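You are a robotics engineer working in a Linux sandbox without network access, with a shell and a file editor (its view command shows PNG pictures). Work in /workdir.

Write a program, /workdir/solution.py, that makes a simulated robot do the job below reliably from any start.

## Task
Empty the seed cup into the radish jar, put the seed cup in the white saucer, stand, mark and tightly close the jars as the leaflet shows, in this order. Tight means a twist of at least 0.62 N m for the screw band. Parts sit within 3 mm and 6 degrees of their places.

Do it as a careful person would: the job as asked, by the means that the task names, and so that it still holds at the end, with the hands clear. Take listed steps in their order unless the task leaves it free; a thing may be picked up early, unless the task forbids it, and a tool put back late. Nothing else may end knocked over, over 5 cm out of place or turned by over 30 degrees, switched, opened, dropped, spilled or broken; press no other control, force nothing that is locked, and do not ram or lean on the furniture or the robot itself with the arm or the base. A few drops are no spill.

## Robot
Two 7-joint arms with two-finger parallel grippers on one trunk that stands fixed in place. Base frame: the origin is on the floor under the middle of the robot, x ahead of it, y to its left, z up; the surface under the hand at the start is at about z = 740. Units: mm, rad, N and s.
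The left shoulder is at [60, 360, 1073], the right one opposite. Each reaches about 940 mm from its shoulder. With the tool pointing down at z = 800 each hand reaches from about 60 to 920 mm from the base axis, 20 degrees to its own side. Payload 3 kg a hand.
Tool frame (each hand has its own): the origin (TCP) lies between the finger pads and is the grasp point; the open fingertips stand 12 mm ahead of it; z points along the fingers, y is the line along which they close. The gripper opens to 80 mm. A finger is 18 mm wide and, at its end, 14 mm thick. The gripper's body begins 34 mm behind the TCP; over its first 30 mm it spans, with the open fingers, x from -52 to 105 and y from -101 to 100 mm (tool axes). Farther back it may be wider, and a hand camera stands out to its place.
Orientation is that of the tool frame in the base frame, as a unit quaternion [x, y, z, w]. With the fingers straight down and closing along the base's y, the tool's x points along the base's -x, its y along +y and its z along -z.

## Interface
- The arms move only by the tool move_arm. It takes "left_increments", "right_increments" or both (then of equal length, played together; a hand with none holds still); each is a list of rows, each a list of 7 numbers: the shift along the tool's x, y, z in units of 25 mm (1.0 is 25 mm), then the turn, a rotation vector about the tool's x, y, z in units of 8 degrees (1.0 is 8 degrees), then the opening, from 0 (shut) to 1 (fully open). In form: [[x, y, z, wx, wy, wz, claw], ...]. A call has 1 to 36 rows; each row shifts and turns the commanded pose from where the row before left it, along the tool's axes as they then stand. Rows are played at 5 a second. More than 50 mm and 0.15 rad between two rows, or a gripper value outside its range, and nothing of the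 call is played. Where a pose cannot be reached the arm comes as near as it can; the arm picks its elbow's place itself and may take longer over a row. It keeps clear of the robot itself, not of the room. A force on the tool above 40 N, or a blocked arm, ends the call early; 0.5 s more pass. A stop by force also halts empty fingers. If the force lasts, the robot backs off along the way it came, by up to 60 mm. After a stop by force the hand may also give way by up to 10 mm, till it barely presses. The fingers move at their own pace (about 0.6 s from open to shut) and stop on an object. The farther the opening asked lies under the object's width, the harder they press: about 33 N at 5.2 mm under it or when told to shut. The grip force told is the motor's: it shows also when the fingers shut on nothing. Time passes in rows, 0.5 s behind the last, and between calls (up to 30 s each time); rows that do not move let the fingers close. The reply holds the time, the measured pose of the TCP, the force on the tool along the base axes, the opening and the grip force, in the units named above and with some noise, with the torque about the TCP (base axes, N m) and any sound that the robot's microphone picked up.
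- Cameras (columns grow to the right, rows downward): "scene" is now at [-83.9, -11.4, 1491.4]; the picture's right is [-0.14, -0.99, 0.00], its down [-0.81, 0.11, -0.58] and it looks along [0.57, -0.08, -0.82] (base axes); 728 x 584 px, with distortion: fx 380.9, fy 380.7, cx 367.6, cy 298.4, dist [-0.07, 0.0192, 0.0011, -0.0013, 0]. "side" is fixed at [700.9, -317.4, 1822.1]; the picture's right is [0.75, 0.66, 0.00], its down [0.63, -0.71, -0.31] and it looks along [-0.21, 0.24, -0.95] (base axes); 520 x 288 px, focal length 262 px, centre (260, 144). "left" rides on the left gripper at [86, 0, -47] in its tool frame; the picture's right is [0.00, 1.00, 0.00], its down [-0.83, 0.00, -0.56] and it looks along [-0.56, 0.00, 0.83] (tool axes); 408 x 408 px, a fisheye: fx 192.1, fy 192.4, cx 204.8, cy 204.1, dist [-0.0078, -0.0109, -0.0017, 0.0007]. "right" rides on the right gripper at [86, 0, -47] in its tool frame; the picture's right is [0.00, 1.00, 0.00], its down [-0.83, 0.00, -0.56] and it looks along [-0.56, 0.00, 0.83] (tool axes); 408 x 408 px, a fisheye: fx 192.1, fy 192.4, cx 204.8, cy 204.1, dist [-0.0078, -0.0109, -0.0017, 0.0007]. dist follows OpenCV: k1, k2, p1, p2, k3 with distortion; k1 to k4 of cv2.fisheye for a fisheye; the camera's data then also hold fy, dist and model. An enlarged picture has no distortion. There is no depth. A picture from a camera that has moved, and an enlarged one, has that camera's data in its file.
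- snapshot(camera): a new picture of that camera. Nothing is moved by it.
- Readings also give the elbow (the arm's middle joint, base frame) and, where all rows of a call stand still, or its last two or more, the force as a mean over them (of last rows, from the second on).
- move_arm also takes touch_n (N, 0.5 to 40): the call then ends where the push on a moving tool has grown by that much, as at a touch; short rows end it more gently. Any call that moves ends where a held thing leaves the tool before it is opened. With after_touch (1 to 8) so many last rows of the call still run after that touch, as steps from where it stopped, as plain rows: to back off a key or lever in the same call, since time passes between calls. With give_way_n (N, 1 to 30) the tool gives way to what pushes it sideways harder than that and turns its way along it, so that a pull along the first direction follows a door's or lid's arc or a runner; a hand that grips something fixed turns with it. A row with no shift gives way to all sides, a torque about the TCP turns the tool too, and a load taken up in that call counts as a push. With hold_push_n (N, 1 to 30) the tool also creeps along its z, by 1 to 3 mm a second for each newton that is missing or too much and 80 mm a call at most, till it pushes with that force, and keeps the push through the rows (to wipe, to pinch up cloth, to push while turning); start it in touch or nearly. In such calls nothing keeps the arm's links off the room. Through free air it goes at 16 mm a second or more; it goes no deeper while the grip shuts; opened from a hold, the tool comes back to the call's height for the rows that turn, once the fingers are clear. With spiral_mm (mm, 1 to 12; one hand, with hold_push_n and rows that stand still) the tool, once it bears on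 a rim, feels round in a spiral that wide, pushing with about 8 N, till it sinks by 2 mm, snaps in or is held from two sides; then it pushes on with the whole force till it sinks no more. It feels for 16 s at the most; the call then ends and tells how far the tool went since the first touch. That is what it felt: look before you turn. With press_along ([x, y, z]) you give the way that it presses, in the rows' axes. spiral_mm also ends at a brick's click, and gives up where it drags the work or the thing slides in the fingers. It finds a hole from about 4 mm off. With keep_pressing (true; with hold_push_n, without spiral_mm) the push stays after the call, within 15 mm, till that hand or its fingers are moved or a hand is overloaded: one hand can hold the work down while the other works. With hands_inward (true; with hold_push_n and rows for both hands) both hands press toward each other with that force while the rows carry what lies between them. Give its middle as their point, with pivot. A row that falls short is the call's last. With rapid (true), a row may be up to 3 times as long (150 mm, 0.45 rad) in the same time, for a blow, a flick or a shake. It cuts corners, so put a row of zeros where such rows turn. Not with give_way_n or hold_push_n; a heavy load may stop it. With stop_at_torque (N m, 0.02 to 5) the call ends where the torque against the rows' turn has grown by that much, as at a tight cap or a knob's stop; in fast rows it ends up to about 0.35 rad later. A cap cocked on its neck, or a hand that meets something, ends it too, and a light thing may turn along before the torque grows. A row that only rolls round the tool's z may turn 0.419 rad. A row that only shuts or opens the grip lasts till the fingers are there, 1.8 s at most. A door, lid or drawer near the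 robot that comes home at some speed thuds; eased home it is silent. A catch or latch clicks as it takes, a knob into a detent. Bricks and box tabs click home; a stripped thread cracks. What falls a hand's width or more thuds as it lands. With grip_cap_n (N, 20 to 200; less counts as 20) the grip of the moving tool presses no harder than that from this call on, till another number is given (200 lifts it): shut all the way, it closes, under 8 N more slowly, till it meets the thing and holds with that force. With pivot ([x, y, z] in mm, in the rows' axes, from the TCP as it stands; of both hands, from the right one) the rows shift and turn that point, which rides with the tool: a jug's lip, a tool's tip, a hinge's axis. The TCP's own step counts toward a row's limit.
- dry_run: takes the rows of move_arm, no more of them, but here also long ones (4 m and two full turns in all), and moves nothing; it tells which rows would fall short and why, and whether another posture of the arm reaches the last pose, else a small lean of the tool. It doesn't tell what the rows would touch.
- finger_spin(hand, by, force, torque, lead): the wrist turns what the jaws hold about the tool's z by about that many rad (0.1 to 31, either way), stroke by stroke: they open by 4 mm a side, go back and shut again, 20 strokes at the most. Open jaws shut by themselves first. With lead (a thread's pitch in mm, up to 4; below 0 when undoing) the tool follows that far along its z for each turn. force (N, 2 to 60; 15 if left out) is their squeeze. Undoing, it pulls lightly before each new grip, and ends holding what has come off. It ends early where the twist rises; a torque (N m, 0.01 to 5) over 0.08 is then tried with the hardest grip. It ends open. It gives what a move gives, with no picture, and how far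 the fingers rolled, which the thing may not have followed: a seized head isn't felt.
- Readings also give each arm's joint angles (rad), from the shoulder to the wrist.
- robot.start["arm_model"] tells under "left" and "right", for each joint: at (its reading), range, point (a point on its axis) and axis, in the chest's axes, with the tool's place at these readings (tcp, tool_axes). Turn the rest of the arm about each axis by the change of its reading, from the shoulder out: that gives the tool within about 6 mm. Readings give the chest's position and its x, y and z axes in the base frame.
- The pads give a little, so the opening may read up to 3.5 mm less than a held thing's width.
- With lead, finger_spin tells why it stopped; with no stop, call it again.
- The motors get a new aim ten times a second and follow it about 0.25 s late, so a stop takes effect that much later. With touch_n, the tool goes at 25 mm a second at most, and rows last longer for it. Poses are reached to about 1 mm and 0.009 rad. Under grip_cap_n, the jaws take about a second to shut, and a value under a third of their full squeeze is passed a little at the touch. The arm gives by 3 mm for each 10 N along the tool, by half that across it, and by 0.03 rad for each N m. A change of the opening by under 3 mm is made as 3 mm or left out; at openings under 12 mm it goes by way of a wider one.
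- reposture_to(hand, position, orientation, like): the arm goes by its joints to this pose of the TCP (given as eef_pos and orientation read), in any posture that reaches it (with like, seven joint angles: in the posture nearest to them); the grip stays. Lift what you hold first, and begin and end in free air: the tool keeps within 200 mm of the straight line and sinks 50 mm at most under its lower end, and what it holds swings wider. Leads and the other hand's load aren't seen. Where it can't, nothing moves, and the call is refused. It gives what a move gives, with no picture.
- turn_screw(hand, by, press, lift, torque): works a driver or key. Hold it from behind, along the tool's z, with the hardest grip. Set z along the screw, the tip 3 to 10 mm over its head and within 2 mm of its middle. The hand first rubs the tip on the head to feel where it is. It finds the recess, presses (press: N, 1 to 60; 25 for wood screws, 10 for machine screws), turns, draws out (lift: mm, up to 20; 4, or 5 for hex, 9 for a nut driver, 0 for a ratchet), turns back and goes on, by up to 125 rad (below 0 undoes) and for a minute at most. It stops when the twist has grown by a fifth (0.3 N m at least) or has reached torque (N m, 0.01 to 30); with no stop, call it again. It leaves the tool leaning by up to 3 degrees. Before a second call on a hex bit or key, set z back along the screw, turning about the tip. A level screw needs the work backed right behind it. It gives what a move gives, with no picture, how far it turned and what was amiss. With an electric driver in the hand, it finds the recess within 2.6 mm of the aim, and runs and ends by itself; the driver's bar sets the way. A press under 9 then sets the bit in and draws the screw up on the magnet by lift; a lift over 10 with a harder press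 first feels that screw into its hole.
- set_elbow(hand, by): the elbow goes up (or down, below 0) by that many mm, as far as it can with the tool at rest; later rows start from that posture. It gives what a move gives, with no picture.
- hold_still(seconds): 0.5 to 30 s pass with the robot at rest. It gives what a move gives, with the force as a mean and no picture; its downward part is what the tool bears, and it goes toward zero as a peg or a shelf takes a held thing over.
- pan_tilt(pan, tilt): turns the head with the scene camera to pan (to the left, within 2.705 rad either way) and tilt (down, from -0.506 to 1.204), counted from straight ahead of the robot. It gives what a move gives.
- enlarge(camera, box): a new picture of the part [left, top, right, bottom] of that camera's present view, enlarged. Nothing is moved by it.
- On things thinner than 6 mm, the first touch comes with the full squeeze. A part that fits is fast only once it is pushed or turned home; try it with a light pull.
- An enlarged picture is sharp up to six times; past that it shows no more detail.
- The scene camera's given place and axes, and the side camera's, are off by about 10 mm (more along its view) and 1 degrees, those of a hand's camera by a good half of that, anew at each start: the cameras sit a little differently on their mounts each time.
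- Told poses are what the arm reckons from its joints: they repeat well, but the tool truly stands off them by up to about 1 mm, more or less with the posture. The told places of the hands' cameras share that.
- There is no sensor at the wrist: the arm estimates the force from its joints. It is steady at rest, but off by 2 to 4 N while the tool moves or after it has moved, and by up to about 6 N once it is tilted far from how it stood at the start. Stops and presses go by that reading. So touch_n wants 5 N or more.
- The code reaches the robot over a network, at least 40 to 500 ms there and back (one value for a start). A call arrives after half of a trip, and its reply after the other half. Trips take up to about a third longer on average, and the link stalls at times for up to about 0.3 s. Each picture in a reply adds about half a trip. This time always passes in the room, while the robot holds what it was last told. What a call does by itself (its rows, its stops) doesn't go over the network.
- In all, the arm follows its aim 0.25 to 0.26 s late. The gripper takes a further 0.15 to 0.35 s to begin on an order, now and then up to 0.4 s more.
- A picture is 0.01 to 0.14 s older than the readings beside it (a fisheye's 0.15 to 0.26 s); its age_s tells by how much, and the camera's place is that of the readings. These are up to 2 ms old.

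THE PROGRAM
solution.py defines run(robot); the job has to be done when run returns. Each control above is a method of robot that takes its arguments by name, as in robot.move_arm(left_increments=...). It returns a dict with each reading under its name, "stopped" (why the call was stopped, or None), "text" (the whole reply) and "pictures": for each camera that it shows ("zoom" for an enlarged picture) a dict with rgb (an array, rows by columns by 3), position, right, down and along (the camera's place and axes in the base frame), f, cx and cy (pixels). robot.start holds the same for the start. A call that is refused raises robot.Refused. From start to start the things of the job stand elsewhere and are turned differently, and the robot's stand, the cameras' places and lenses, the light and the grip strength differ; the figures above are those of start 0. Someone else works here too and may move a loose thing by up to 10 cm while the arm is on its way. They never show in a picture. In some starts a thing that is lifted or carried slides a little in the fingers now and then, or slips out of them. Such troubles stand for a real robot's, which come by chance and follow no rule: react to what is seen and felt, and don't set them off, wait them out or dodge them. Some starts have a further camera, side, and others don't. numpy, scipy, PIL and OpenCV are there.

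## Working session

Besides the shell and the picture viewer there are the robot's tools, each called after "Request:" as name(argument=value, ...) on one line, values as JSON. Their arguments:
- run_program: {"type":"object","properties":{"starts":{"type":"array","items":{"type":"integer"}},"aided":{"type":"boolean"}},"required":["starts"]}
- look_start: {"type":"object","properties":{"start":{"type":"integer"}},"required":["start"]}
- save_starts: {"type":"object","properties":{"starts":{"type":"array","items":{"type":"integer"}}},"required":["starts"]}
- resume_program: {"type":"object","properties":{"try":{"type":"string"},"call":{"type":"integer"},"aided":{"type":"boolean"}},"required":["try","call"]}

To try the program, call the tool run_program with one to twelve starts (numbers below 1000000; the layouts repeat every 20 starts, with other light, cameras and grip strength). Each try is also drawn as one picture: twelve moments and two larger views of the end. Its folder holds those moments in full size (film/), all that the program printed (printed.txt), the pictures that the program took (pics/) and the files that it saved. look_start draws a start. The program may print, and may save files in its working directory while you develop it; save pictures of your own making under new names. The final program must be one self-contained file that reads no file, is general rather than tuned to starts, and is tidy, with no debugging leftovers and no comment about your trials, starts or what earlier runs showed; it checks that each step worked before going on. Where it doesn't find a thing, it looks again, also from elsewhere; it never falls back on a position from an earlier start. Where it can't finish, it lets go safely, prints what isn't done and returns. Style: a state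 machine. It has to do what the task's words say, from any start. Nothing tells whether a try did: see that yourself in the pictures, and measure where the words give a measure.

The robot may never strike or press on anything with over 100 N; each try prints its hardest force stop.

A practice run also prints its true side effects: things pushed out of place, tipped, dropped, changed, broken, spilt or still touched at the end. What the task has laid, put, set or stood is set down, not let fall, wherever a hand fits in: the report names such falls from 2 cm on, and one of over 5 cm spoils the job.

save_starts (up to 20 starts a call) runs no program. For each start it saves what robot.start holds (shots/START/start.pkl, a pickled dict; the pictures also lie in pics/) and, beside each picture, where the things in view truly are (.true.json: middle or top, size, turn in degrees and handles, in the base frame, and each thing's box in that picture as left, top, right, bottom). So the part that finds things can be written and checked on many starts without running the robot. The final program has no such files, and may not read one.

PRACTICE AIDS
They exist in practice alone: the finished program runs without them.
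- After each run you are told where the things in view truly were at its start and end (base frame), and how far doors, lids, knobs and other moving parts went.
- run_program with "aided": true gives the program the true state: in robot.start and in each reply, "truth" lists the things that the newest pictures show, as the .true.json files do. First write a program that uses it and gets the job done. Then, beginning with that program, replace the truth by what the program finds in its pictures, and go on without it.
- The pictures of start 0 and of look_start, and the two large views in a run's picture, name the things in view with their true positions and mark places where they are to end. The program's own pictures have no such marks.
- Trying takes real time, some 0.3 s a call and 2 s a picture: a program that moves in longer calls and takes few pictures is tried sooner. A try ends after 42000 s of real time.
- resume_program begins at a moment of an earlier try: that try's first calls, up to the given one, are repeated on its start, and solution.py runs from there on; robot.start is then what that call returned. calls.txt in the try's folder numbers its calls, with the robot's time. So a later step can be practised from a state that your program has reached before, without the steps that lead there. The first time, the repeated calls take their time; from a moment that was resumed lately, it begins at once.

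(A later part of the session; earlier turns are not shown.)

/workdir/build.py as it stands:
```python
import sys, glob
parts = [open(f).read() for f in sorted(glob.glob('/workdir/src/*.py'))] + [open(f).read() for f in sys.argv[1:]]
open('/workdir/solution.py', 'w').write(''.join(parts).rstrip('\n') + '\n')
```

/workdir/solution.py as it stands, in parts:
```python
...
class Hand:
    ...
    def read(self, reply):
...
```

```bash
cd /workdir; cat dev/log.py; cat dev/res.py; cat dev/e7.py; cat dev/fake.py; cat dev/ff.sh; nproc; free -g
```

```text
# ================= dev only
import builtins, pickle
LOG = open("log.txt", "w")
def print(*a, **k):
    builtins.print(*a, file=LOG, flush=True)
    if str(a[0]).startswith(("Try", "Done", "Not done")): builtins.print(*[str(x)[:160] for x in a])
np.set_printoptions(precision=1, suppress=True, linewidth=200)
NAMES = {"jar": "jar", "cup": "seed cup", "saucer": "saucer", "screen": "screen", "band": "screw band", "marker": "marker", "stand": "stand", "well": None, "slot": None, "label": "jar", "closed jar": "screw band"}
PEEK = True


class Spy:
    def __init__(self, robot):
        self._r, self.truth, self.t, self.n = robot, robot.start.get("truth") or [], 0, 0
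        self.start, self.Refused, self.pic = robot.start, robot.Refused, None

    def __getattr__(self, name):
        def call(**kw):
            reply = getattr(self._r, name)(**kw)
            self.n += 1
            self.t = reply.get("t", self.t)
            if reply.get("pictures"):
                self.truth, self.pic = reply.get("truth") or [], reply["pictures"].get("zoom")
            for l in reply["text"].split("\n"):
                if "sound" in l.lower() or "heard" in l.lower(): print(f"   [{self.n}] {l[:150]}")
            if reply.get("stopped") and "as was asked" not in str(reply["stopped"]): print(f"   [{self.n}] stopped: {reply['stopped'][:200]}")
            return reply
        return call

    def true(self, kind, xy):
        c = [t for t in self.truth if NAMES[kind] and t["name"].endswith(NAMES[kind])]
        if not c: return None
        t = min(c, key=lambda t: np.linalg.norm(np.array((t.get("centre") or t["top"])[:2]) - xy))
        return np.array(t.get("centre") or t["top"], float), t.get("tilt"), t.get("yaw"), t.get("foot_top_z")


class LogJob(Job):
    def say(self, *a): print(f"[{self.robot.n} {self.robot.t:.0f}s]", *a, flush=True)

    def keep(self, tag, hand, **more):
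        with open("views.pkl", "ab") as f:
            pickle.dump(dict(tag=tag, n=self.robot.n, pic=self.robot.pic, at=hand.at, axes=hand.axes, mount=hand.mount, goal=hand.goal, hang=hand.hang, origin=hand.origin, truth=self.robot.truth, **more), f)

    def peek(self, hand, what):
        if not PEEK or "truth" not in self.robot.start or hand.held.kind == "stand": return
        hand.look_at(hand.at[:2], hand.at[2] - (15 if hand.held.kind == "marker" else 0), 42)
        t = self.robot.true(hand.held.kind, hand.at[:2])
        self.keep(what, hand, kind=hand.held.kind, true=t)
        if t:
            d = t[0] - hand.at; own = heading(np.array([hand.goal[3], hand.goal[3] + 90])) @ d[:2]
            self.say("  ", what, hand.held, "yaw", round(hand.goal[3]), "own", own, "dz", round(d[2], 1), "tilt", t[1], "gap", hand.gap, "grip", hand.reply[hand.name + "_finger_force"])

    def sight(self, hand, kind, xy, z, turn=None, within=8.0):
        out = super().sight(hand, kind, xy, z, turn, within)
        t = self.robot.true(kind, out[1])
        cam = hand.at + hand.axes @ hand.lens_at
        self.say("  sight", kind, f"h {cam[2] - z:.0f} aside {np.linalg.norm(cam[:2] - xy):.0f} score {out[0]:.2f}", out[1], "moved", out[1] - xy, "dz", round(out[3] - z, 1), "err", None if t is None else out[1] - t[0][:2], "tilt", t and t[1])
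        self.keep("sight", hand, kind=kind, xy=xy, z=z, turn=turn, within=within, true=t)
        return out

    def calibrate(self, hand):
        super().calibrate(hand); self.say("  mount", hand.mount.round(2).tolist())

    def take(self, hand, thing, way):
        super().take(hand, thing, way); self.peek(hand, "took")

    def lower(self, hand, way, slack=SLIDE, play=None):
        self.peek(hand, "over"); move = hand.move
        def spy(*a, **k):
            r = move(*a, **k)
            if k.get("touch_n"): self.say("   landed", hand.at - way[-1, :3], "" if r else "no stop")
            return r
        hand.move = spy
        try: super().lower(hand, way, slack, play)
        finally: del hand.move

    def seed_left(self, hand):
        r = super().seed_left(hand); self.say("  seed left", r); self.keep("seed", hand); return r

    def stroke(self, hand, band):
        f = band.foot; r = Job.stroke(hand, band); self.say("  stroke", round(f, 1), round(band.foot, 1), r); return r

    def twist(self):
        top, hold, roll, seq = self.right, self.left, self.right.roll, []
        def spy(*a, **k):
            r = roll(*a, **k); seq.append((top.moment[2], -top.reply["left_moment"][2])); return r
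        top.roll = spy
        try: r = super().twist()
        finally: del top.roll
        self.say("  twist", round(r, 2), "grip", top.reply["right_finger_force"], top.reply["left_finger_force"], " ".join(f"{10 * a:.0f}/{10 * b:.0f}" for a, b in seq))
        return r

    def overlook(self, hand):
        self.say("  overlook", hand.name); return super().overlook(hand)


def run(robot):
    job = LogJob(Spy(robot))
    def logged(name, f):
        def g(): job.say(name); f()
        return g
    job.states = [(a, logged(a, b)) for a, b in job.states]
    job.run()
    job.say("end")


# ================= dev only: resumed experiments
import pickle, builtins
np.set_printoptions(precision=2, suppress=True, linewidth=200)
class Resumed:
    def __init__(self, robot, layout):
        self._r, self.Refused = robot, robot.Refused
        base = pickle.load(open(f'/workdir/shots/{layout}/start.pkl', 'rb'))
        now = dict(robot.hold_still(seconds=0.5))
        pics = {h: robot.snapshot(camera=h)["pictures"][h] for h in ("left", "right")}
        self.start = {**base, **now, "pictures": pics, "arm_model": base["arm_model"]}
    def __getattr__(self, name): return getattr(self._r, name)
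def truth(robot, hand, kind):
    r = robot.snapshot(camera=hand.name)
    c = [t for t in r.get("truth", []) if t["name"].endswith(kind)]
    if not c: return None
    t = min(c, key=lambda t: np.linalg.norm(np.array((t.get("centre") or t["top"])[:2]) - hand.at[:2]))
    return {k: v for k, v in t.items() if k not in ("size", "name", "box")}

def run(robot):
    robot = Resumed(robot, 9)
    job = Job(robot); sc = job.scene; out = []
    for h, yaw in ((job.left, -60), (job.right, 60)): h.goal[3] = yaw; h.sync()
    job.look_round(); job.calibrate(job.right); job.calibrate(job.left)
    def shots(hand, name, xy):
        job.park_both(); r = robot.enlarge(camera="scene", box=[100, 100, 630, 480])
        t = [t for t in r["truth"] if t["name"] == name]
        if t: xy = np.array(t[0]["centre"][:2])
        head = sc.head_views(); vs = []
        for z, span in ((900, 170), (765, 85)):
            job.hover(hand, xy, z); v = hand.look_at(xy, 765, span); vs.append(v)
        t = [t for t in robot.snapshot(camera=hand.name)["truth"] if t["name"] == name]
        print(name, t and {k: t[0][k] for k in ("centre", "yaw", "tilt", "foot_top_z")}, flush=True)
        out.append(dict(name=name, truth=t, head=[v.__dict__ for v in head], views=[v.__dict__ for v in vs])); pickle.dump(out, open("lying.pkl", "wb"))
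    def drop(hand, thing, rise, *args):
        try:
            job.fetch(hand, thing, *args)
            up = hand.aim_axes.T @ [0, 0, rise / 2 / 25]
            robot.move_arm(**{hand.name + "_increments": [[*up, 0, 0, 0, 0], [*up, 0, 0, 0, 0], [*up, 0, 0, 0, (hand.width + 6) / 80], [*up, 0, 0, 0, (hand.width + 6) / 80]]})
            hand.opening = hand.width + 11; hand.unload(); hand.rest(); hand.sync()
        except Trouble as e:
            print(e); job.free_hands()
    shots(job.left, "radish jar", np.array([477, 153]))
    for seed, rise in zip(SEEDS, (10, 16, 22)):
        drop(job.right, sc.markers[seed], rise, np.array([0.0, 180.0]), MARKER_LEAN); shots(job.right, seed + " marker", sc.markers[seed].xy)
    for seed, rise in (("mung", 30), ("lentil", 40)):
        drop(job.left, sc.jars[seed], rise, *job.postures(job.left)); shots(job.left, seed + " jar", sc.jars[seed].xy)
"""Kinematic stand-in: checks planning only. usage: fake.py layouts [jitter seed]"""
import sys, pickle, time, io, contextlib; sys.path.insert(0,'/workdir')
import solution as S
from solution import *
LAY = pickle.load(open('/workdir/dev/lay.pkl','rb'))
class Fake:
    class Refused(Exception): pass
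    def __init__(s, n):
        s.start = pickle.load(open(f'/workdir/shots/{n}/start.pkl','rb')); s.t = 0; s.calls = 0; s.spare = 9; s.tw = 0
        s.arm = {h: Arm(s.start, h) for h in ('left','right')}; s.q = {h: np.array(s.start[h+'_joint angles']) for h in s.arm}
        s.cmd = {h: (np.array(s.start[h+'_eef_pos']), Rotation.from_quat(s.start[h+'_orientation']).as_matrix()) for h in s.arm}; s.gap = dict(left=80., right=80.); s.width = {}
    def reply(s):
        r = dict(stopped=None, text=''); s.calls += 1
        for h in s.arm:
            p, R = s.cmd[h]; r.update({h+'_eef_pos': p, h+'_orientation': Rotation.from_matrix(R).as_quat(), h+'_joint angles': s.q[h], h+'_contact_force': [0,0,0], h+'_moment': [0,0,s.tw*(1 if h=='right' else -1)], h+'_finger_gap': s.gap[h]})
        return r
    def move_arm(s, left_increments=None, right_increments=None, **kw):
        for h, rows in (('left', left_increments), ('right', right_increments)):
            if not rows: continue
            assert len(rows) <= 36; p, R = s.cmd[h]; P = []
            for r in rows:
                r = np.array(r); a = np.linalg.norm(r[3:6])*np.radians(8)
                assert np.linalg.norm(r[:3])*25 <= 50 and (a <= 0.15 or (a <= 0.419 and not r[[0,1,2,3,4]].any())), r
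                p = p + R @ r[:3]*25; R = R @ Rotation.from_rotvec(r[3:6]*8, degrees=True).as_matrix()
                P.append([*p, bearing(R[:,1])-90, np.degrees(np.arctan2(-R[2,0], -R[2,2]))])
                if s.gap['left'] == 56.5: s.tw += r[5]*0.15
            tr, _, miss = s.arm[h].follow(s.q[h], np.array([P])); s.q[h] = tr[0,-1]; s.cmd[h] = (p, R); s.t += len(rows)*0.2+0.7
            sp = np.minimum(tr-s.arm[h].limits[:,0], s.arm[h].limits[:,1]-tr)
            if sp.min() < 0.08 or miss.max() > 12: print('   LIMIT', s.state, h, np.round(P[-1]), sp.min((0,1)).round(2), miss.max().round())
            s.gap[h] = rows[-1][6]*80 if rows[-1][6] else (56.5 if P[-1][4] > 88 else s.width[h])

        return s.reply()
    def reposture_to(s, hand, position, orientation, like):
        s.cmd[hand] = (np.array(position), Rotation.from_quat(orientation).as_matrix()); R = s.cmd[hand][1]
        s.q[hand] = s.arm[hand].follow(np.array(like), np.array([[[*position, bearing(R[:,1])-90, 0]]*5]))[0][0,-1]; s.t += 2; return s.reply()
    def hold_still(s, seconds): s.t += seconds; return s.reply()
def jitter(L, seed):
    import copy; L = copy.deepcopy(L); rng = np.random.default_rng(seed)
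    items = [(L,'cup',20), (L,'saucer',47)] + [(L['jars'],k,29) for k in SEEDS] + [(L['screens'],k,25) for k in range(3)] + [(L['bands'],k,28) for k in range(3)]
    for d, k, r in [items[i] for i in rng.permutation(len(items))[:6]]:
        for _ in range(50):
            xy = np.array(d[k]) + rng.uniform(30,100)*heading(rng.uniform(0,360)); st = Thing('stand', *L['stand']); ok = room(lifted(xy[None], 741), st.blocks() + Thing('leaflet', *L['leaflet']).blocks()[:1] + Thing('band board', *L['band board']).blocks()[-1:]).min() > r+12
            ok &= all(np.linalg.norm(xy-e[j]) > r+q+12 for e, j, q in items if (e is not d or j != k)) and xy[0] > L['band board'][0][0]-165
            for b in ('jar board', 'band board'):
                o = (abs(Thing(b, *L[b]).own(xy)) - BOARD_HALF).max(); ok &= abs(o) > r-2
            if ok: d[k] = xy; break
    return L
class FakeJob(Job):
    def look_round(s):
        s.park_both(); sc, L = s.scene, s.L
        if sc.known: return
        for t in sc.fixtures + [sc.stand]: t.xy, t.turn = np.array(L[t.kind][0], float), L[t.kind][1]; sc.known.append(t)
        for t, xy in [(sc.saucer, L['saucer']), (sc.cup, L['cup'])] + [x for k, n in enumerate(SEEDS) for x in ((sc.jars[n], L['jars'][n]), (sc.markers[n], L['markers'][n]), (sc.screens[n], L['screens'][k]), (sc.bands[n], L['bands'][k]))]:
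            t.xy = np.array(xy, float); t.foot = sc.ground(t.xy, t); t.turn = L['band board'][1] if t.kind == 'marker' else 0.; sc.known.append(t)
    def calibrate(s, hand): pass
    def sight(s, hand, kind, xy, z, turn=None, within=8.): return 1, xy, turn, z
    def seed_left(s, hand): return 0
    def locate_stand(s, hand): s.hover(hand, s.scene.stand.xy, STAND_TOP+100); s.scene.stand.measured = True
    def lower(s, hand, way, slack=0, play=None): hand.go(way[-1])
    def take(s, hand, thing, way):
        s.robot.width[hand.name] = GRIP[thing.kind][1]; s.notes.append(f'{thing}:{way[-1,3]:.0f}' + (f'/{way[-1,4]:.0f}' if way[-1,4] else '')); super().take(hand, thing, way)
def trial(n, seed=None):
    r = Fake(n); j = FakeJob(r); j.L = LAY[n] if seed is None else jitter(LAY[n], seed*100+n); j.notes = []; t0 = time.time()
    def wrapped(name, f):
        def g(): r.state = name; f()
        return g
    j.states = [(a, wrapped(a, b)) for a, b in j.states]
    out = io.StringIO()
    with contextlib.redirect_stdout(out): j.run()
    lines = [l[:130] for l in dict.fromkeys(out.getvalue().split('\n')) if l.startswith(('Try', 'Done', '   LIMIT'))]; lines = lines[:1] + lines[1:][-1:]
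    st = j.scene.stand; print(n, f'{r.t:.0f}s {r.calls} calls cpu {time.time()-t0:.0f}', 'stand', j.L['stand'], '->', st.xy.round(), round(st.turn), j.notes[:-15], *lines, flush=True)
if __name__ == '__main__':
    for n in eval(sys.argv[1]): trial(n, int(sys.argv[2]) if len(sys.argv) > 2 else None)
def diag(arm, joints, ways, costs, shape, blocks, margin=5):
    poses = subdivide(ways, 25, 8); track, links, miss = arm.follow(joints, poses)
    sp = np.minimum(track - arm.limits[:, 0], arm.limits[:, 1] - track).min(1); f = lambda v: ' '.join(f'{x:4.0f}' for x in v)
    forearm = links[:, :, :1] + np.linspace(0, 0.6, 4)[:, None] * np.diff(links, axis=2); forearm = forearm[..., None, :] + 60 * np.vstack([np.eye(3), -np.eye(3)])
    for k, v in dict(yaw=ways[:,-1,3], stretch=arm.stretch(ways).max(1), clear=hand_room(poses[:,5:], shape, blocks).min(1), spare=100*sp.min(1), which=sp.argmin(1)+1, miss=miss.max(1), jump=100*np.abs(np.diff(track, axis=1)).max((1, 2)), arm=room(forearm, blocks).min((1,2,3))).items(): print(f'{k:8}', f(v))
    print(); return iter([])
def setup(n, seed=None):
    r = Fake(n); j = FakeJob(r); j.L = LAY[n] if seed is None else jitter(LAY[n], seed*100+n); j.notes = []; r.state = ''; j.look_round(); return j
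cd /workdir; python3 build.py
(OMP_NUM_THREADS=1 python3 dev/fake.py "range(0,20,2)" $1 > /tmp/a.txt 2>&1 & OMP_NUM_THREADS=1 python3 dev/fake.py "range(1,20,2)" $1 > /tmp/b.txt 2>&1; wait; cat /tmp/a.txt /tmp/b.txt | cut -c1-360)
2
               total        used        free      shared  buff/cache   available
Mem:               3           0           3           0           0           3
Swap:              0           0           0
```

```bash
cd /workdir; cp -r src /tmp/src_v4; python3 build.py dev/log.py; python3 -c "import ast;ast.parse(open('solution.py').read())"
```

```text
(no output)
```

Request:
run_program(starts=[70,71,72,73,74,75,76,77,78,79,80,81])

```text
start 70: the program ran to its end; ended at 555 s after 311 calls; force stops 0; side effects: none; picture: runs/036_start70/film.png
truly, at the start (base frame, mm): seed cup middle [655.0, 190.0, 763.0], turned 57.0 degrees; radish jar middle [779.0, 291.0, 798.0], turned -89.0 degrees; cup saucer top [672.0, 318.0, 750.0], turned 105.0 degrees; wooden jar stand middle [709.0, -9.0, 757.0], turned -64.0 degrees; radish marker middle [795.0, -395.0, 770.0], turned -90.0 degrees; sprouting screen middle [595.0, -227.0, 752.0], turned -90.0 degrees; mung jar middle [778.0, 379.0, 798.0], turned -89.0 degrees; mung marker middle [795.0, -235.0, 770.0], turned -90.0 degrees; sprouting screen middle [595.0, -315.0, 752.0], turned -90.0 degrees; lentil jar middle [781.0, 203.0, 798.0], turned -89.0 degrees; lentil marker middle [795.0, -315.0, 770.0], turned -90.0 degrees; sprouting screen middle [606.0, -393.0, 752.0], turned 8.0 degrees; screw band middle [690.0, -227.0, 756.0], turned 90.0 degrees; screw band middle [722.0, -312.0, 756.0], turned -65.0 degrees; screw band middle [690.0, -403.0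, 756.0], turned 90.0 degrees; copper coil middle [985.0, 165.0, 1485.0], turned 90.0 degrees
truly, at the end (base frame, mm): seed cup middle [671.0, 319.0, 767.0], turned 43.0 degrees; radish jar middle [699.0, 87.0, 804.0], turned -59.0 degrees; cup saucer top [672.0, 318.0, 750.0], turned 105.0 degrees; wooden jar stand middle [686.0, 0.0, 757.0], turned -90.0 degrees; radish marker middle [795.0, -395.0, 770.0], turned -90.0 degrees; sprouting screen middle [645.0, 59.0, 781.0], turned -27.0 degrees; mung jar middle [699.0, 0.0, 804.0], turned -120.0 degrees; mung marker middle [795.0, -235.0, 770.0], turned -90.0 degrees; sprouting screen middle [699.0, 88.0, 857.0], turned -108.0 degrees; lentil jar middle [699.0, -84.0, 804.0], turned -95.0 degrees; lentil marker middle [795.0, -315.0, 770.0], turned -90.0 degrees; sprouting screen middle [700.0, 0.0, 857.0], turned 8.0 degrees; screw band middle [690.0, -227.0, 756.0], turned 90.0 degrees; screw band middle [722.0, -312.0, 756.0], turned -65.0 degrees; screw band middle [690.0, -403.0, 756.0], turned 90.0 degrees; white saucer middle [672.0, 318.0, 753.0], turned 105.0 degrees
Trying to put a screen on the radish jar: the right hand was stopped in row 17 (right hand): the held thing left the tool; the commanded pose is now the measure
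Trying to put a screen on the lentil jar: the right hand has no free way to the screen
Trying to put a screen on the lentil jar: the right hand has no free way to the screen
Trying to put a screen on the lentil jar: the right hand has no free way to the screen
Trying to put a screen on the lentil jar: the right hand has no free way to the screen
Trying to put a screen on the lentil jar: the right hand has no free way to the screen
Not done: put a screen on the lentil jar; put a band on the radish jar; put a band on the mung jar; put a band on the lentil jar; mark the radish jar; mark the

start 71: the program ran to its end; ended at 1434 s after 925 calls; force stops 0; side effects: none; picture: runs/036_start71/film.png
truly, at the start (base frame, mm): seed cup middle [549.0, 269.0, 763.0], turned 14.0 degrees; radish jar middle [665.0, 299.0, 798.0], turned -88.0 degrees; cup saucer top [530.0, 388.0, 751.0], turned 94.0 degrees; wooden jar stand middle [643.0, -5.0, 757.0], turned -106.0 degrees; radish marker middle [690.0, -385.0, 770.0], turned -90.0 degrees; sprouting screen middle [490.0, -217.0, 752.0], turned -90.0 degrees; mung jar middle [634.0, 393.0, 798.0], turned 149.0 degrees; mung marker middle [690.0, -225.0, 770.0], turned -90.0 degrees; sprouting screen middle [490.0, -305.0, 752.0], turned -90.0 degrees; lentil jar middle [628.0, 221.0, 798.0], turned 171.0 degrees; lentil marker middle [690.0, -305.0, 770.0], turned -90.0 degrees; sprouting screen middle [490.0, -393.0, 752.0], turned -90.0 degrees; screw band middle [626.0, -221.0, 756.0], turned 96.0 degrees; screw band middle [585.0, -305.0, 756.0], turned 90.0 degrees; screw band middle [585.0, -393.0, 756.0], turned 90.0 degrees
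truly, at the end (base frame, mm): seed cup middle [529.0, 389.0, 768.0], turned 60.0 degrees; radish jar middle [654.0, 104.0, 804.0], turned -24.0 degrees; cup saucer top [530.0, 387.0, 750.0], turned 94.0 degrees; wooden jar stand middle [640.0, 18.0, 757.0], turned -90.0 degrees; radish marker middle [599.0, 104.0, 776.0], turned 90.0 degrees; sprouting screen middle [653.0, -67.0, 857.0], turned -25.0 degrees; mung jar middle [655.0, 17.0, 804.0], turned -149.0 degrees; mung marker middle [598.0, 18.0, 776.0], turned -90.0 degrees; sprouting screen middle [655.0, 103.0, 857.0], turned -39.0 degrees; lentil jar middle [653.0, -68.0, 804.0], turned -105.0 degrees; lentil marker middle [597.0, -67.0, 776.0], turned -90.0 degrees; sprouting screen middle [655.0, 18.0, 857.0], turned 2.0 degrees; screw band middle [655.0, 17.0, 856.0], turned 82.0 degrees; screw band middle [654.0, 104.0, 856.0], turned -113.0 degrees; screw band middle [653.0, -68.0, 856.0], turned 165.0 degrees; white saucer middle [530.0, 387.0, 754.0], turned 94.0 degrees
Trying to put a screen on the radish jar: no screen is seen where it was
Trying to put a band on the radish jar: the band stops 11 mm over its seat
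Trying to mark the lentil jar: the lentil marker does not sit right
Trying to mark the lentil jar: the lentil marker stops 21 mm over its seat
Trying to mark the lentil jar: the right hand was stopped in row 2 (right hand): the held thing left the tool; the commanded pose is now the measured one
Trying to mark the lentil jar: the right fingers are 0 mm apart, not on the lentil marker
Trying to mark the lentil jar: the right hand was stopped in row 2 (right hand): the held thing left the tool; the commanded pose is now the measured one
Not done: mark the lentil jar; tighten the radish jar; stand the radish jar back; tighten the mung jar; stand the mung jar back; tighten the lentil jar; stand t

start 72: the program ran to its end; ended at 1784 s after 1084 calls; force stops 0; side effects: none; picture: runs/036_start72/film.png
truly, at the start (base frame, mm): seed cup middle [523.0, 266.0, 763.0], turned -142.0 degrees; radish jar middle [697.0, 255.0, 798.0], turned -13.0 degrees; cup saucer top [518.0, 399.0, 750.0], turned 171.0 degrees; wooden jar stand middle [614.0, 45.0, 757.0], turned -85.0 degrees; radish marker middle [698.0, -329.0, 770.0], turned -87.0 degrees; sprouting screen middle [467.0, -187.0, 752.0], turned 55.0 degrees; mung jar middle [634.0, 454.0, 799.0], turned 175.0 degrees; mung marker middle [689.0, -169.0, 770.0], turned -87.0 degrees; sprouting screen middle [494.0, -260.0, 752.0], turned -87.0 degrees; lentil jar middle [465.0, 109.0, 792.0], turned 61.0 degrees; lentil marker middle [694.0, -249.0, 770.0], turned -87.0 degrees; sprouting screen middle [498.0, -328.0, 752.0], turned 112.0 degrees; screw band middle [589.0, -153.0, 756.0], turned -131.0 degrees; screw band middle [635.0, -244.0, 756.0], turned -10.0 degrees; screw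 band middle [594.0, -343.0, 756.0], turned 93.0 degrees; band board middle [594.0, -255.0, 754.0], turned -87.0 degrees
truly, at the end (base frame, mm): seed cup middle [519.0, 399.0, 767.0], turned 144.0 degrees; radish jar middle [621.0, 138.0, 804.0], turned 86.0 degrees; cup saucer top [518.0, 399.0, 750.0], turned 171.0 degrees; wooden jar stand middle [609.0, 50.0, 757.0], turned -88.0 degrees; radish marker middle [565.0, 135.0, 776.0], turned 92.0 degrees; sprouting screen middle [622.0, 138.0, 857.0], turned 122.0 degrees; mung jar middle [624.0, 50.0, 804.0], turned -78.0 degrees; mung marker middle [568.0, 49.0, 776.0], turned -88.0 degrees; sprouting screen middle [623.0, 51.0, 857.0], turned -35.0 degrees; lentil jar middle [626.0, -34.0, 804.0], turned 128.0 degrees; lentil marker middle [570.0, -37.0, 776.0], turned -88.0 degrees; sprouting screen middle [626.0, -34.0, 857.0], turned 163.0 degrees; screw band middle [621.0, 138.0, 856.0], turned 171.0 degrees; screw band middle [626.0, -34.0, 856.0], turned 170.0 degrees; screw band middle [624.0, 50.0, 856.0], turned 165.0 degrees; white saucer middle [518.0, 399.0, 753.0], turned 171.0 degrees
Trying to put a screen on the mung jar: no screen is seen where it was
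Trying to check the lentil marker: the right hand was stopped in row 22 (right hand): the force on the tool changed by as much as was asked; the commanded pose 
Trying to check the lentil marker: the right hand was stopped in row 1 (right hand): the held thing left the tool; the commanded pose is now the measured one
Trying to check the lentil marker: the right hand was stopped in row 22 (right hand): the force on the tool changed by as much as was asked; the commanded pose 
Trying to check the lentil marker: the right hand was stopped in row 1 (right hand): the held thing left the tool; the commanded pose is now the measured one
Trying to check the lentil marker: the right hand was stopped in row 22 (right hand): the force on the tool changed by as much as was asked; the commanded pose 
Not done: check the lentil marker; check the seed cup; take the hands away

start 73: the program ran to its end; ended at 1532 s after 923 calls; force stops 0; side effects: none; picture: runs/036_start73/film.png
truly, at the start (base frame, mm): seed cup middle [674.0, 258.0, 763.0], turned -2.0 degrees; radish jar middle [718.0, 181.0, 792.0], turned -42.0 degrees; cup saucer top [681.0, 377.0, 750.0], turned -104.0 degrees; wooden jar stand middle [776.0, 0.0, 757.0], turned 153.0 degrees; radish marker middle [853.0, -363.0, 770.0], turned -87.0 degrees; sprouting screen middle [615.0, -184.0, 752.0], turned -7.0 degrees; mung jar middle [801.0, 367.0, 798.0], turned -38.0 degrees; mung marker middle [846.0, -203.0, 770.0], turned -87.0 degrees; sprouting screen middle [623.0, -276.0, 752.0], turned -28.0 degrees; lentil jar middle [815.0, 257.0, 798.0], turned -90.0 degrees; lentil marker middle [850.0, -283.0, 770.0], turned -87.0 degrees; sprouting screen middle [632.0, -388.0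, 752.0], turned -120.0 degrees; screw band middle [789.0, -191.0, 756.0], turned -128.0 degrees; screw band middle [798.0, -297.0, 756.0], turned -176.0 degrees; screw band middle [749.0, -376.0, 756.0], turned 93.0 degrees
truly, at the end (base frame, mm): seed cup middle [681.0, 378.0, 767.0], turned 59.0 degrees; radish jar middle [700.0, 85.0, 804.0], turned 104.0 degrees; cup saucer top [681.0, 377.0, 750.0], turned -104.0 degrees; wooden jar stand middle [685.0, 0.0, 757.0], turned -90.0 degrees; radish marker middle [643.0, 87.0, 776.0], turned -89.0 degrees; sprouting screen middle [699.0, -86.0, 857.0], turned 18.0 degrees; mung jar middle [698.0, 0.0, 804.0], turned 39.0 degrees; mung marker middle [643.0, 1.0, 776.0], turned -89.0 degrees; sprouting screen middle [697.0, 0.0, 857.0], turned 126.0 degrees; lentil jar middle [699.0, -86.0, 804.0], turned -31.0 degrees; lentil marker middle [644.0, -85.0, 776.0], turned -89.0 degrees; sprouting screen middle [700.0, 86.0, 857.0], turned 100.0 degrees; screw band middle [699.0, -86.0, 856.0], turned -145.0 degrees; screw band middle [698.0, 0.0, 856.0], turned -136.0 degrees; screw band middle [700.0, 85.0, 856.0], turned -124.0 degrees; white saucer middle [681.0, 377.0, 753.0], turned -104.0 degrees
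Done.

start 74: the program ran to its end; ended at 1171 s after 667 calls; force stops 0; side effects: none; picture: runs/036_start74/film.png
truly, at the start (base frame, mm): seed cup middle [607.0, 176.0, 757.0], turned 173.0 degrees; radish jar middle [736.0, 349.0, 798.0], turned 83.0 degrees; cup saucer top [617.0, 401.0, 750.0], turned 99.0 degrees; wooden jar stand middle [613.0, 60.0, 757.0], turned -8.0 degrees; radish marker middle [741.0, -345.0, 770.0], turned -93.0 degrees; sprouting screen middle [537.0, -181.0, 752.0], turned 115.0 degrees; mung jar middle [715.0, 433.0, 798.0], turned -90.0 degrees; mung marker middle [748.0, -185.0, 770.0], turned -93.0 degrees; sprouting screen middle [545.0, -256.0, 752.0], turned -93.0 degrees; lentil jar middle [540.0, 263.0, 798.0], turned 60.0 degrees; lentil marker middle [745.0, -265.0, 770.0], turned -93.0 degrees; sprouting screen middle [541.0, -344.0, 752.0], turned -93.0 degrees; screw band middle [637.0, -181.0, 756.0], turned 177.0 degrees; screw band middle [638.0, -273.0, 756.0], turned 62.0 degrees; screw band middle [679.0, -362.0, 756.0], turned -162.0 degrees
truly, at the end (base frame, mm): seed cup middle [617.0, 401.0, 767.0], turned -98.0 degrees; radish jar middle [634.0, -83.0, 773.0], turned 22.0 degrees; cup saucer top [617.0, 401.0, 750.0], turned 99.0 degrees; wooden jar stand middle [613.0, 60.0, 757.0], turned -8.0 degrees; radish marker middle [521.0, 29.0, 776.0], turned -8.0 degrees; sprouting screen middle [700.0, 64.0, 857.0], turned 178.0 degrees; mung jar middle [615.0, 75.0, 804.0], turned -54.0 degrees; mung marker middle [607.0, 18.0, 776.0], turned -8.0 degrees; sprouting screen middle [615.0, 75.0, 857.0], turned -27.0 degrees; lentil jar middle [700.0, 63.0, 804.0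], turned 122.0 degrees; lentil marker middle [692.0, 6.0, 776.0], turned -7.0 degrees; sprouting screen middle [630.0, -135.0, 779.0], turned -11.0 degrees; screw band middle [615.0, 75.0, 856.0], turned -112.0 degrees; screw band middle [630.0, -134.0, 778.0], turned 177.0 degrees; screw band middle [700.0, 63.0, 856.0], turned -160.0 degrees; white saucer middle [617.0, 401.0, 753.0], turned 99.0 degrees
Trying to stand the radish jar back: the right fingers are 0 mm apart, not on the radish closed jar
Trying to stand the radish jar back: the right hand has no free way to the radish closed jar
Trying to stand the radish jar back: the right hand has no free way to the radish closed jar
Trying to stand the radish jar back: the right hand has no free way to the radish closed jar
Trying to stand the radish jar back: the right hand has no free way to the radish closed jar
Not done: stand the radish jar back; tighten the mung jar; stand the mung jar back; tighten the lentil jar; stand the lentil jar back; check the radish marker;

start 75: the program ran to its end; ended at 1591 s after 1046 calls; force stops 0; side effects: none; picture: runs/036_start75/film.png
truly, at the start (base frame, mm): seed cup middle [462.0, 130.0, 757.0], turned -146.0 degrees; radish jar middle [676.0, 299.0, 798.0], turned 0.0 degrees; cup saucer top [518.0, 339.0, 750.0], turned -172.0 degrees; wooden jar stand middle [552.0, -12.0, 757.0], turned -2.0 degrees; radish marker middle [687.0, -412.0, 770.0], turned -93.0 degrees; sprouting screen middle [487.0, -253.0, 752.0], turned -65.0 degrees; mung jar middle [697.0, 395.0, 798.0], turned -113.0 degrees; mung marker middle [694.0, -252.0, 770.0], turned -93.0 degrees; sprouting screen middle [491.0, -323.0, 752.0], turned -93.0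 degrees; lentil jar middle [629.0, 215.0, 798.0], turned -16.0 degrees; lentil marker middle [691.0, -332.0, 770.0], turned -93.0 degrees; sprouting screen middle [471.0, -427.0, 752.0], turned -2.0 degrees; screw band middle [590.0, -239.0, 756.0], turned 87.0 degrees; screw band middle [602.0, -344.0, 756.0], turned -178.0 degrees; screw band middle [582.0, -415.0, 756.0], turned 87.0 degrees; band board middle [591.0, -327.0, 754.0], turned -93.0 degrees
truly, at the end (base frame, mm): seed cup middle [518.0, 339.0, 767.0], turned -12.0 degrees; radish jar middle [466.0, 5.0, 804.0], turned 62.0 degrees; cup saucer top [518.0, 339.0, 750.0], turned -172.0 degrees; wooden jar stand middle [553.0, -12.0, 757.0], turned -2.0 degrees; radish marker middle [465.0, -51.0, 776.0], turned 178.0 degrees; sprouting screen middle [552.0, 1.0, 857.0], turned -68.0 degrees; mung jar middle [553.0, 1.0, 804.0], turned -99.0 degrees; mung marker middle [550.0, -53.0, 776.0], turned -2.0 degrees; sprouting screen middle [465.0, 4.0, 857.0], turned -32.0 degrees; lentil jar middle [639.0, -1.0, 804.0], turned 101.0 degrees; lentil marker middle [636.0, -57.0, 776.0], turned 178.0 degrees; sprouting screen middle [639.0, -1.0, 857.0], turned 112.0 degrees; screw band middle [466.0, 5.0, 856.0], turned 173.0 degrees; screw band middle [639.0, -1.0, 856.0], turned 39.0 degrees; screw band middle [552.0, 1.0, 856.0], turned 101.0 degrees; white saucer middle [518.0, 339.0, 753.0], turned -172.0 degrees
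Trying to empty the seed cup into the radish jar: no jar is seen where it was
Trying to put the seed cup in the saucer: the cup is not in the middle of the saucer
Trying to put a band on the lentil jar: the band stops 11 mm over its seat
Trying to put a band on the lentil jar: the band stops 11 mm over its seat
Done.

start 76: the program ran to its end; ended at 1472 s after 810 calls; force stops 0; side effects: none; picture: runs/036_start76/film.png
truly, at the start (base frame, mm): seed cup middle [533.0, 291.0, 763.0], turned -22.0 degrees; radish jar middle [717.0, 345.0, 798.0], turned -90.0 degrees; cup saucer top [617.0, 423.0, 750.0], turned 8.0 degrees; wooden jar stand middle [705.0, 45.0, 757.0], turned 86.0 degrees; radish marker middle [738.0, -359.0, 770.0], turned -92.0 degrees; sprouting screen middle [544.0, -184.0, 752.0], turned -92.0 degrees; mung jar middle [745.0, 448.0, 799.0], turned 161.0 degrees; mung marker middle [743.0, -199.0, 770.0], turned -92.0 degrees; sprouting screen middle [539.0, -249.0, 752.0], turned 96.0 degrees; lentil jar middle [756.0, 261.0, 798.0], turned 73.0 degrees; lentil marker middle [741.0, -279.0, 770.0], turned -92.0 degrees; sprouting screen middle [547.0, -370.0, 752.0], turned -74.0 degrees; screw band middle [639.0, -187.0, 756.0], turned 88.0 degrees; screw band middle [636.0, -275.0, 756.0], turned 88.0 degrees; screw band middle [659.0, -367.0, 756.0], turned 155.0 degrees; jar board middle [647.0, 345.0, 745.0], turned -89.0 degrees
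truly, at the end (base frame, mm): seed cup middle [615.0, 424.0, 767.0], turned -157.0 degrees; radish jar middle [602.0, 84.0, 804.0], turned -39.0 degrees; cup saucer top [617.0, 423.0, 750.0], turned 8.0 degrees; wooden jar stand middle [670.0, 30.0, 757.0], turned -30.0 degrees; radish marker middle [575.0, 37.0, 776.0], turned -30.0 degrees; sprouting screen middle [677.0, 42.0, 857.0], turned 30.0 degrees; mung jar middle [677.0, 42.0, 804.0], turned -137.0 degrees; mung marker middle [649.0, -6.0, 776.0], turned -30.0 degrees; sprouting screen middle [601.0, 85.0, 857.0], turned -153.0 degrees; lentil jar middle [753.0, -2.0, 804.0], turned -173.0 degrees; lentil marker middle [723.0, -49.0, 776.0], turned -30.0 degrees; sprouting screen middle [754.0, -1.0, 857.0], turned 99.0 degrees; screw band middle [602.0, 84.0, 856.0], turned 160.0 degrees; screw band middle [677.0, 42.0, 856.0], turned -79.0 degrees; screw band middle [753.0, -2.0, 856.0], turned -84.0 degrees; white saucer middle [617.0, 423.0, 753.0], turned 8.0 degrees
Done.

start 77: the program ran to its end; ended at 1390 s after 936 calls; force stops 0; side effects: none; picture: runs/036_start77/film.png
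truly, at the start (base frame, mm): seed cup middle [505.0, 43.0, 757.0], turned -5.0 degrees; radish jar middle [558.0, 152.0, 792.0], turned 162.0 degrees; cup saucer top [621.0, 414.0, 750.0], turned -177.0 degrees; wooden jar stand middle [712.0, 35.0, 757.0], turned -94.0 degrees; radish marker middle [760.0, -377.0, 770.0], turned -85.0 degrees; sprouting screen middle [537.0, -216.0, 752.0], turned 35.0 degrees; mung jar middle [715.0, 433.0, 798.0], turned -90.0 degrees; mung marker middle [745.0, -217.0, 770.0], turned -85.0 degrees; sprouting screen middle [526.0, -311.0, 752.0], turned 50.0 degrees; lentil jar middle [732.0, 296.0, 798.0], turned 128.0 degrees; lentil marker middle [752.0, -297.0, 770.0], turned -85.0 degrees; sprouting screen middle [562.0, -404.0, 752.0], turned -85.0 degrees; screw band middle [639.0, -219.0, 756.0], turned 95.0 degrees; screw band middle [648.0, -307.0, 756.0], turned 95.0 degrees; screw band middle [656.0, -395.0, 756.0], turned 95.0 degrees
truly, at the end (base frame, mm): seed cup middle [622.0, 414.0, 767.0], turned -67.0 degrees; radish jar middle [685.0, 100.0, 804.0], turned -102.0 degrees; cup saucer top [621.0, 414.0, 750.0], turned -177.0 degrees; wooden jar stand middle [671.0, 16.0, 757.0], turned -90.0 degrees; radish marker middle [629.0, 101.0, 776.0], turned -90.0 degrees; sprouting screen middle [685.0, -68.0, 857.0], turned 37.0 degrees; mung jar middle [685.0, 17.0, 804.0], turned 52.0 degrees; mung marker middle [629.0, 15.0, 776.0], turned -90.0 degrees; sprouting screen middle [685.0, 16.0, 857.0], turned -118.0 degrees; lentil jar middle [685.0, -69.0, 804.0], turned 109.0 degrees; lentil marker middle [629.0, -71.0, 776.0], turned -90.0 degrees; sprouting screen middle [686.0, 101.0, 857.0], turned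 58.0 degrees; screw band middle [685.0, 100.0, 856.0], turned -167.0 degrees; screw band middle [685.0, 17.0, 856.0], turned -50.0 degrees; screw band middle [685.0, -69.0, 856.0], turned 155.0 degrees; white saucer middle [621.0, 414.0, 753.0], turned -177.0 degrees
Trying to stand the lentil jar: no jar is seen where it was
Trying to put a band on the mung jar: the band stops 12 mm over its seat
Done.

start 78: the program ran to its end; ended at 1613 s after 980 calls; force stops 0; side effects: none; picture: runs/036_start78/film.png
truly, at the start (base frame, mm): seed cup middle [621.0, 259.0, 763.0], turned -11.0 degrees; radish jar middle [603.0, 130.0, 792.0], turned 96.0 degrees; cup saucer top [687.0, 367.0, 750.0], turned 49.0 degrees; wooden jar stand middle [728.0, 39.0, 757.0], turned -91.0 degrees; radish marker middle [845.0, -345.0, 770.0], turned -90.0 degrees; sprouting screen middle [645.0, -177.0, 752.0], turned -90.0 degrees; mung jar middle [834.0, 378.0, 798.0], turned -55.0 degrees; mung marker middle [845.0, -185.0, 770.0], turned -90.0 degrees; sprouting screen middle [645.0, -265.0, 752.0], turned -90.0 degrees; lentil jar middle [815.0, 257.0, 798.0], turned -90.0 degrees; lentil marker middle [845.0, -265.0, 770.0], turned -90.0 degrees; sprouting screen middle [634.0, -349.0, 752.0], turned -180.0 degrees; screw band middle [764.0, -168.0, 756.0], turned 21.0 degrees; screw band middle [736.0, -246.0, 756.0], turned 89.0 degrees; screw band middle [766.0, -347.0, 756.0], turned -71.0 degrees
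truly, at the end (base frame, mm): seed cup middle [687.0, 368.0, 767.0], turned 139.0 degrees; radish jar middle [679.0, 116.0, 804.0], turned -154.0 degrees; cup saucer top [687.0, 367.0, 750.0], turned 49.0 degrees; wooden jar stand middle [686.0, 30.0, 757.0], turned -75.0 degrees; radish marker middle [624.0, 102.0, 776.0], turned -73.0 degrees; sprouting screen middle [722.0, -51.0, 857.0], turned -84.0 degrees; mung jar middle [700.0, 33.0, 804.0], turned 46.0 degrees; mung marker middle [646.0, 19.0, 776.0], turned -74.0 degrees; sprouting screen middle [699.0, 33.0, 857.0], turned 8.0 degrees; lentil jar middle [723.0, -51.0, 804.0], turned -7.0 degrees; lentil marker middle [668.0, -64.0, 776.0], turned -74.0 degrees; sprouting screen middle [679.0, 116.0, 857.0], turned 17.0 degrees; screw band middle [700.0, 33.0, 856.0], turned 146.0 degrees; screw band middle [679.0, 116.0, 856.0], turned -85.0 degrees; screw band middle [723.0, -51.0, 856.0], turned 2.0 degrees; white saucer middle [687.0, 367.0, 753.0], turned 49.0 degrees
Trying to stand the mung jar: the left hand was stopped in row 4 (left hand): the held thing left the tool; the commanded pose is now the measured one
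Trying to put a screen on the lentil jar: no screen is seen where it was
Trying to put a band on the mung jar: the band stops 4 mm over its seat
Done.

start 79: the program ran to its end; ended at 1297 s after 750 calls; force stops 0; side effects: none; picture: runs/036_start79/film.png
truly, at the start (base frame, mm): seed cup middle [531.0, 210.0, 763.0], turned -120.0 degrees; radish jar middle [639.0, 234.0, 798.0], turned 3.0 degrees; cup saucer top [525.0, 300.0, 750.0], turned -90.0 degrees; wooden jar stand middle [598.0, -81.0, 757.0], turned 157.0 degrees; radish marker middle [682.0, -446.0, 770.0], turned -92.0 degrees; sprouting screen middle [482.0, -254.0, 752.0], turned -159.0 degrees; mung jar middle [694.0, 326.0, 798.0], turned -86.0 degrees; mung marker middle [689.0, -286.0, 770.0], turned -92.0 degrees; sprouting screen middle [485.0, -358.0, 752.0], turned -92.0 degrees; lentil jar middle [506.0, 76.0, 792.0], turned 75.0 degrees; lentil marker middle [685.0, -366.0, 770.0], turned -92.0 degrees; sprouting screen middle [482.0, -446.0, 752.0], turned -92.0 degrees; screw band middle [615.0, -299.0, 756.0], turned 60.0 degrees; screw band middle [570.0, -379.0, 756.0], turned -93.0 degrees; screw band middle [577.0, -450.0, 756.0], turned 88.0 degrees; copper coil middle [885.0, 175.0, 1485.0], turned 90.0 degrees
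truly, at the end (base frame, mm): seed cup middle [524.0, 301.0, 767.0], turned -89.0 degrees; radish jar middle [639.0, 41.0, 804.0], turned 70.0 degrees; cup saucer top [525.0, 300.0, 750.0], turned -90.0 degrees; wooden jar stand middle [625.0, -45.0, 757.0], turned -90.0 degrees; radish marker middle [583.0, 42.0, 776.0], turned 90.0 degrees; sprouting screen middle [639.0, -46.0, 857.0], turned -91.0 degrees; mung jar middle [639.0, -46.0, 804.0], turned -2.0 degrees; mung marker middle [583.0, -44.0, 776.0], turned -90.0 degrees; sprouting screen middle [638.0, 42.0, 857.0], turned -103.0 degrees; lentil jar middle [639.0, -132.0, 804.0], turned 157.0 degrees; lentil marker middle [583.0, -131.0, 776.0], turned -90.0 degrees; sprouting screen middle [639.0, -132.0, 857.0], turned -11.0 degrees; screw band middle [639.0, -132.0, 856.0], turned -128.0 degrees; screw band middle [639.0, 41.0, 856.0], turned 138.0 degrees; screw band middle [639.0, -46.0, 856.0], turned 169.0 degrees; white saucer middle [525.0, 300.0, 753.0], turned -90.0 degrees
Trying to mark the radish jar: the right hand was stopped in row 4 (right hand): the held thing left the tool; the commanded pose is now the measured one
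Done.

start 80: the program ran to its end; ended at 1853 s after 969 calls; force stops 0; side effects: none; picture: runs/036_start80/film.png
truly, at the start (base frame, mm): seed cup middle [577.0, 205.0, 763.0], turned -165.0 degrees; radish jar middle [665.0, 206.0, 798.0], turned -93.0 degrees; cup saucer top [623.0, 370.0, 750.0], turned 101.0 degrees; wooden jar stand middle [697.0, -4.0, 757.0], turned -82.0 degrees; radish marker middle [745.0, -395.0, 770.0], turned -90.0 degrees; sprouting screen middle [545.0, -227.0, 752.0], turned -90.0 degrees; mung jar middle [775.0, 306.0, 798.0], turned -93.0 degrees; mung marker middle [745.0, -235.0, 770.0], turned -90.0 degrees; sprouting screen middle [532.0, -308.0, 752.0], turned -18.0 degrees; lentil jar middle [560.0, 81.0, 792.0], turned 84.0 degrees; lentil marker middle [745.0, -315.0, 770.0], turned -90.0 degrees; sprouting screen middle [514.0, -426.0, 752.0], turned -171.0 degrees; screw band middle [640.0, -227.0, 756.0], turned 90.0 degrees; screw band middle [694.0, -339.0, 756.0], turned 178.0 degrees; screw band middle [617.0, -395.0, 756.0], turned 173.0 degrees; jar board middle [661.0, 295.0, 745.0], turned -88.0 degrees
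truly, at the end (base frame, mm): seed cup middle [623.0, 369.0, 767.0], turned -75.0 degrees; radish jar middle [700.0, 86.0, 804.0], turned -12.0 degrees; cup saucer top [623.0, 370.0, 750.0], turned 101.0 degrees; wooden jar stand middle [686.0, 0.0, 757.0], turned -90.0 degrees; radish marker middle [645.0, 86.0, 776.0], turned -89.0 degrees; sprouting screen middle [701.0, 1.0, 857.0], turned -2.0 degrees; mung jar middle [701.0, 0.0, 804.0], turned -37.0 degrees; mung marker middle [644.0, 0.0, 776.0], turned -89.0 degrees; sprouting screen middle [699.0, 86.0, 857.0], turned -147.0 degrees; lentil jar middle [701.0, -86.0, 804.0], turned 149.0 degrees; lentil marker middle [644.0, -86.0, 776.0], turned -90.0 degrees; sprouting screen middle [700.0, -86.0, 857.0], turned -107.0 degrees; screw band middle [700.0, 86.0, 856.0], turned -102.0 degrees; screw band middle [701.0, -86.0, 856.0], turned 170.0 degrees; screw band middle [701.0, 0.0, 856.0], turned -93.0 degrees; white saucer middle [623.0, 370.0, 753.0], turned 101.0 degrees
Trying to stand the radish jar: the left hand was stopped in row 1 (left hand): the held thing left the tool; the commanded pose is now the measured one
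Trying to put a band on the radish jar: the band stops 13 mm over its seat
Trying to put a band on the radish jar: the band stops 13 mm over its seat
Done.

start 81: the program ran to its end; ended at 1145 s after 685 calls; force stops 1, the hardest at 40 N; side effects: none; picture: runs/036_start81/film.png
truly, at the start (base frame, mm): seed cup middle [541.0, 193.0, 763.0], turned 171.0 degrees; radish jar middle [675.0, 238.0, 798.0], turned 23.0 degrees; cup saucer top [559.0, 321.0, 750.0], turned 70.0 degrees; wooden jar stand middle [615.0, -37.0, 757.0], turned 14.0 degrees; radish marker middle [695.0, -395.0, 770.0], turned -90.0 degrees; sprouting screen middle [492.0, -208.0, 752.0], turned -81.0 degrees; mung jar middle [709.0, 391.0, 798.0], turned -18.0 degrees; mung marker middle [695.0, -235.0, 770.0], turned -90.0 degrees; sprouting screen middle [495.0, -315.0, 752.0], turned -90.0 degrees; lentil jar middle [516.0, 104.0, 792.0], turned 85.0 degrees; lentil marker middle [695.0, -315.0, 770.0], turned -90.0 degrees; sprouting screen middle [518.0, -404.0, 752.0], turned -19.0 degrees; screw band middle [590.0, -227.0, 756.0], turned 90.0 degrees; screw band middle [606.0, -315.0, 756.0], turned -50.0 degrees; screw band middle [607.0, -405.0, 756.0], turned 90.0 degrees; copper coil middle [885.0, 165.0, 1485.0], turned 90.0 degrees
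truly, at the end (base frame, mm): seed cup middle [558.0, 321.0, 767.0], turned -84.0 degrees; radish jar middle [531.0, 7.0, 804.0], turned 85.0 degrees; cup saucer top [559.0, 321.0, 750.0], turned 70.0 degrees; wooden jar stand middle [610.0, -30.0, 757.0], turned -15.0 degrees; radish marker middle [695.0, -395.0, 770.0], turned -90.0 degrees; sprouting screen middle [696.0, -40.0, 857.0], turned -36.0 degrees; mung jar middle [613.0, -15.0, 804.0], turned 24.0 degrees; mung marker middle [695.0, -235.0, 770.0], turned -90.0 degrees; sprouting screen middle [613.0, -14.0, 857.0], turned -86.0 degrees; lentil jar middle [696.0, -40.0, 804.0], turned 9.0 degrees; lentil marker middle [695.0, -315.0, 770.0], turned -90.0 degrees; sprouting screen middle [530.0, 7.0, 857.0], turned 72.0 degrees; screw band middle [531.0, 7.0, 856.0], turned 158.0 degrees; screw band middle [607.0, -303.0, 756.0], turned -41.0 degrees; screw band middle [607.0, -405.0, 756.0], turned 90.0 degrees; white saucer middle [559.0, 321.0, 753.0], turned 70.0 degrees
Trying to put a band on the mung jar: the band stops 13 mm over its seat
Trying to put a band on the mung jar: the right hand was stopped in row 8 (right hand): the held thing left the tool; the commanded pose is now the measured one
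Trying to put a band on the mung jar: no screen is seen where it was
Trying to put a band on the mung jar: no screen is seen where it was
Trying to put a band on the mung jar: no screen is seen where it was
Not done: put a band on the mung jar; put a band on the lentil jar; mark the radish jar; mark the mung jar; mark the lentil jar; tighten the radish jar; stand t
```

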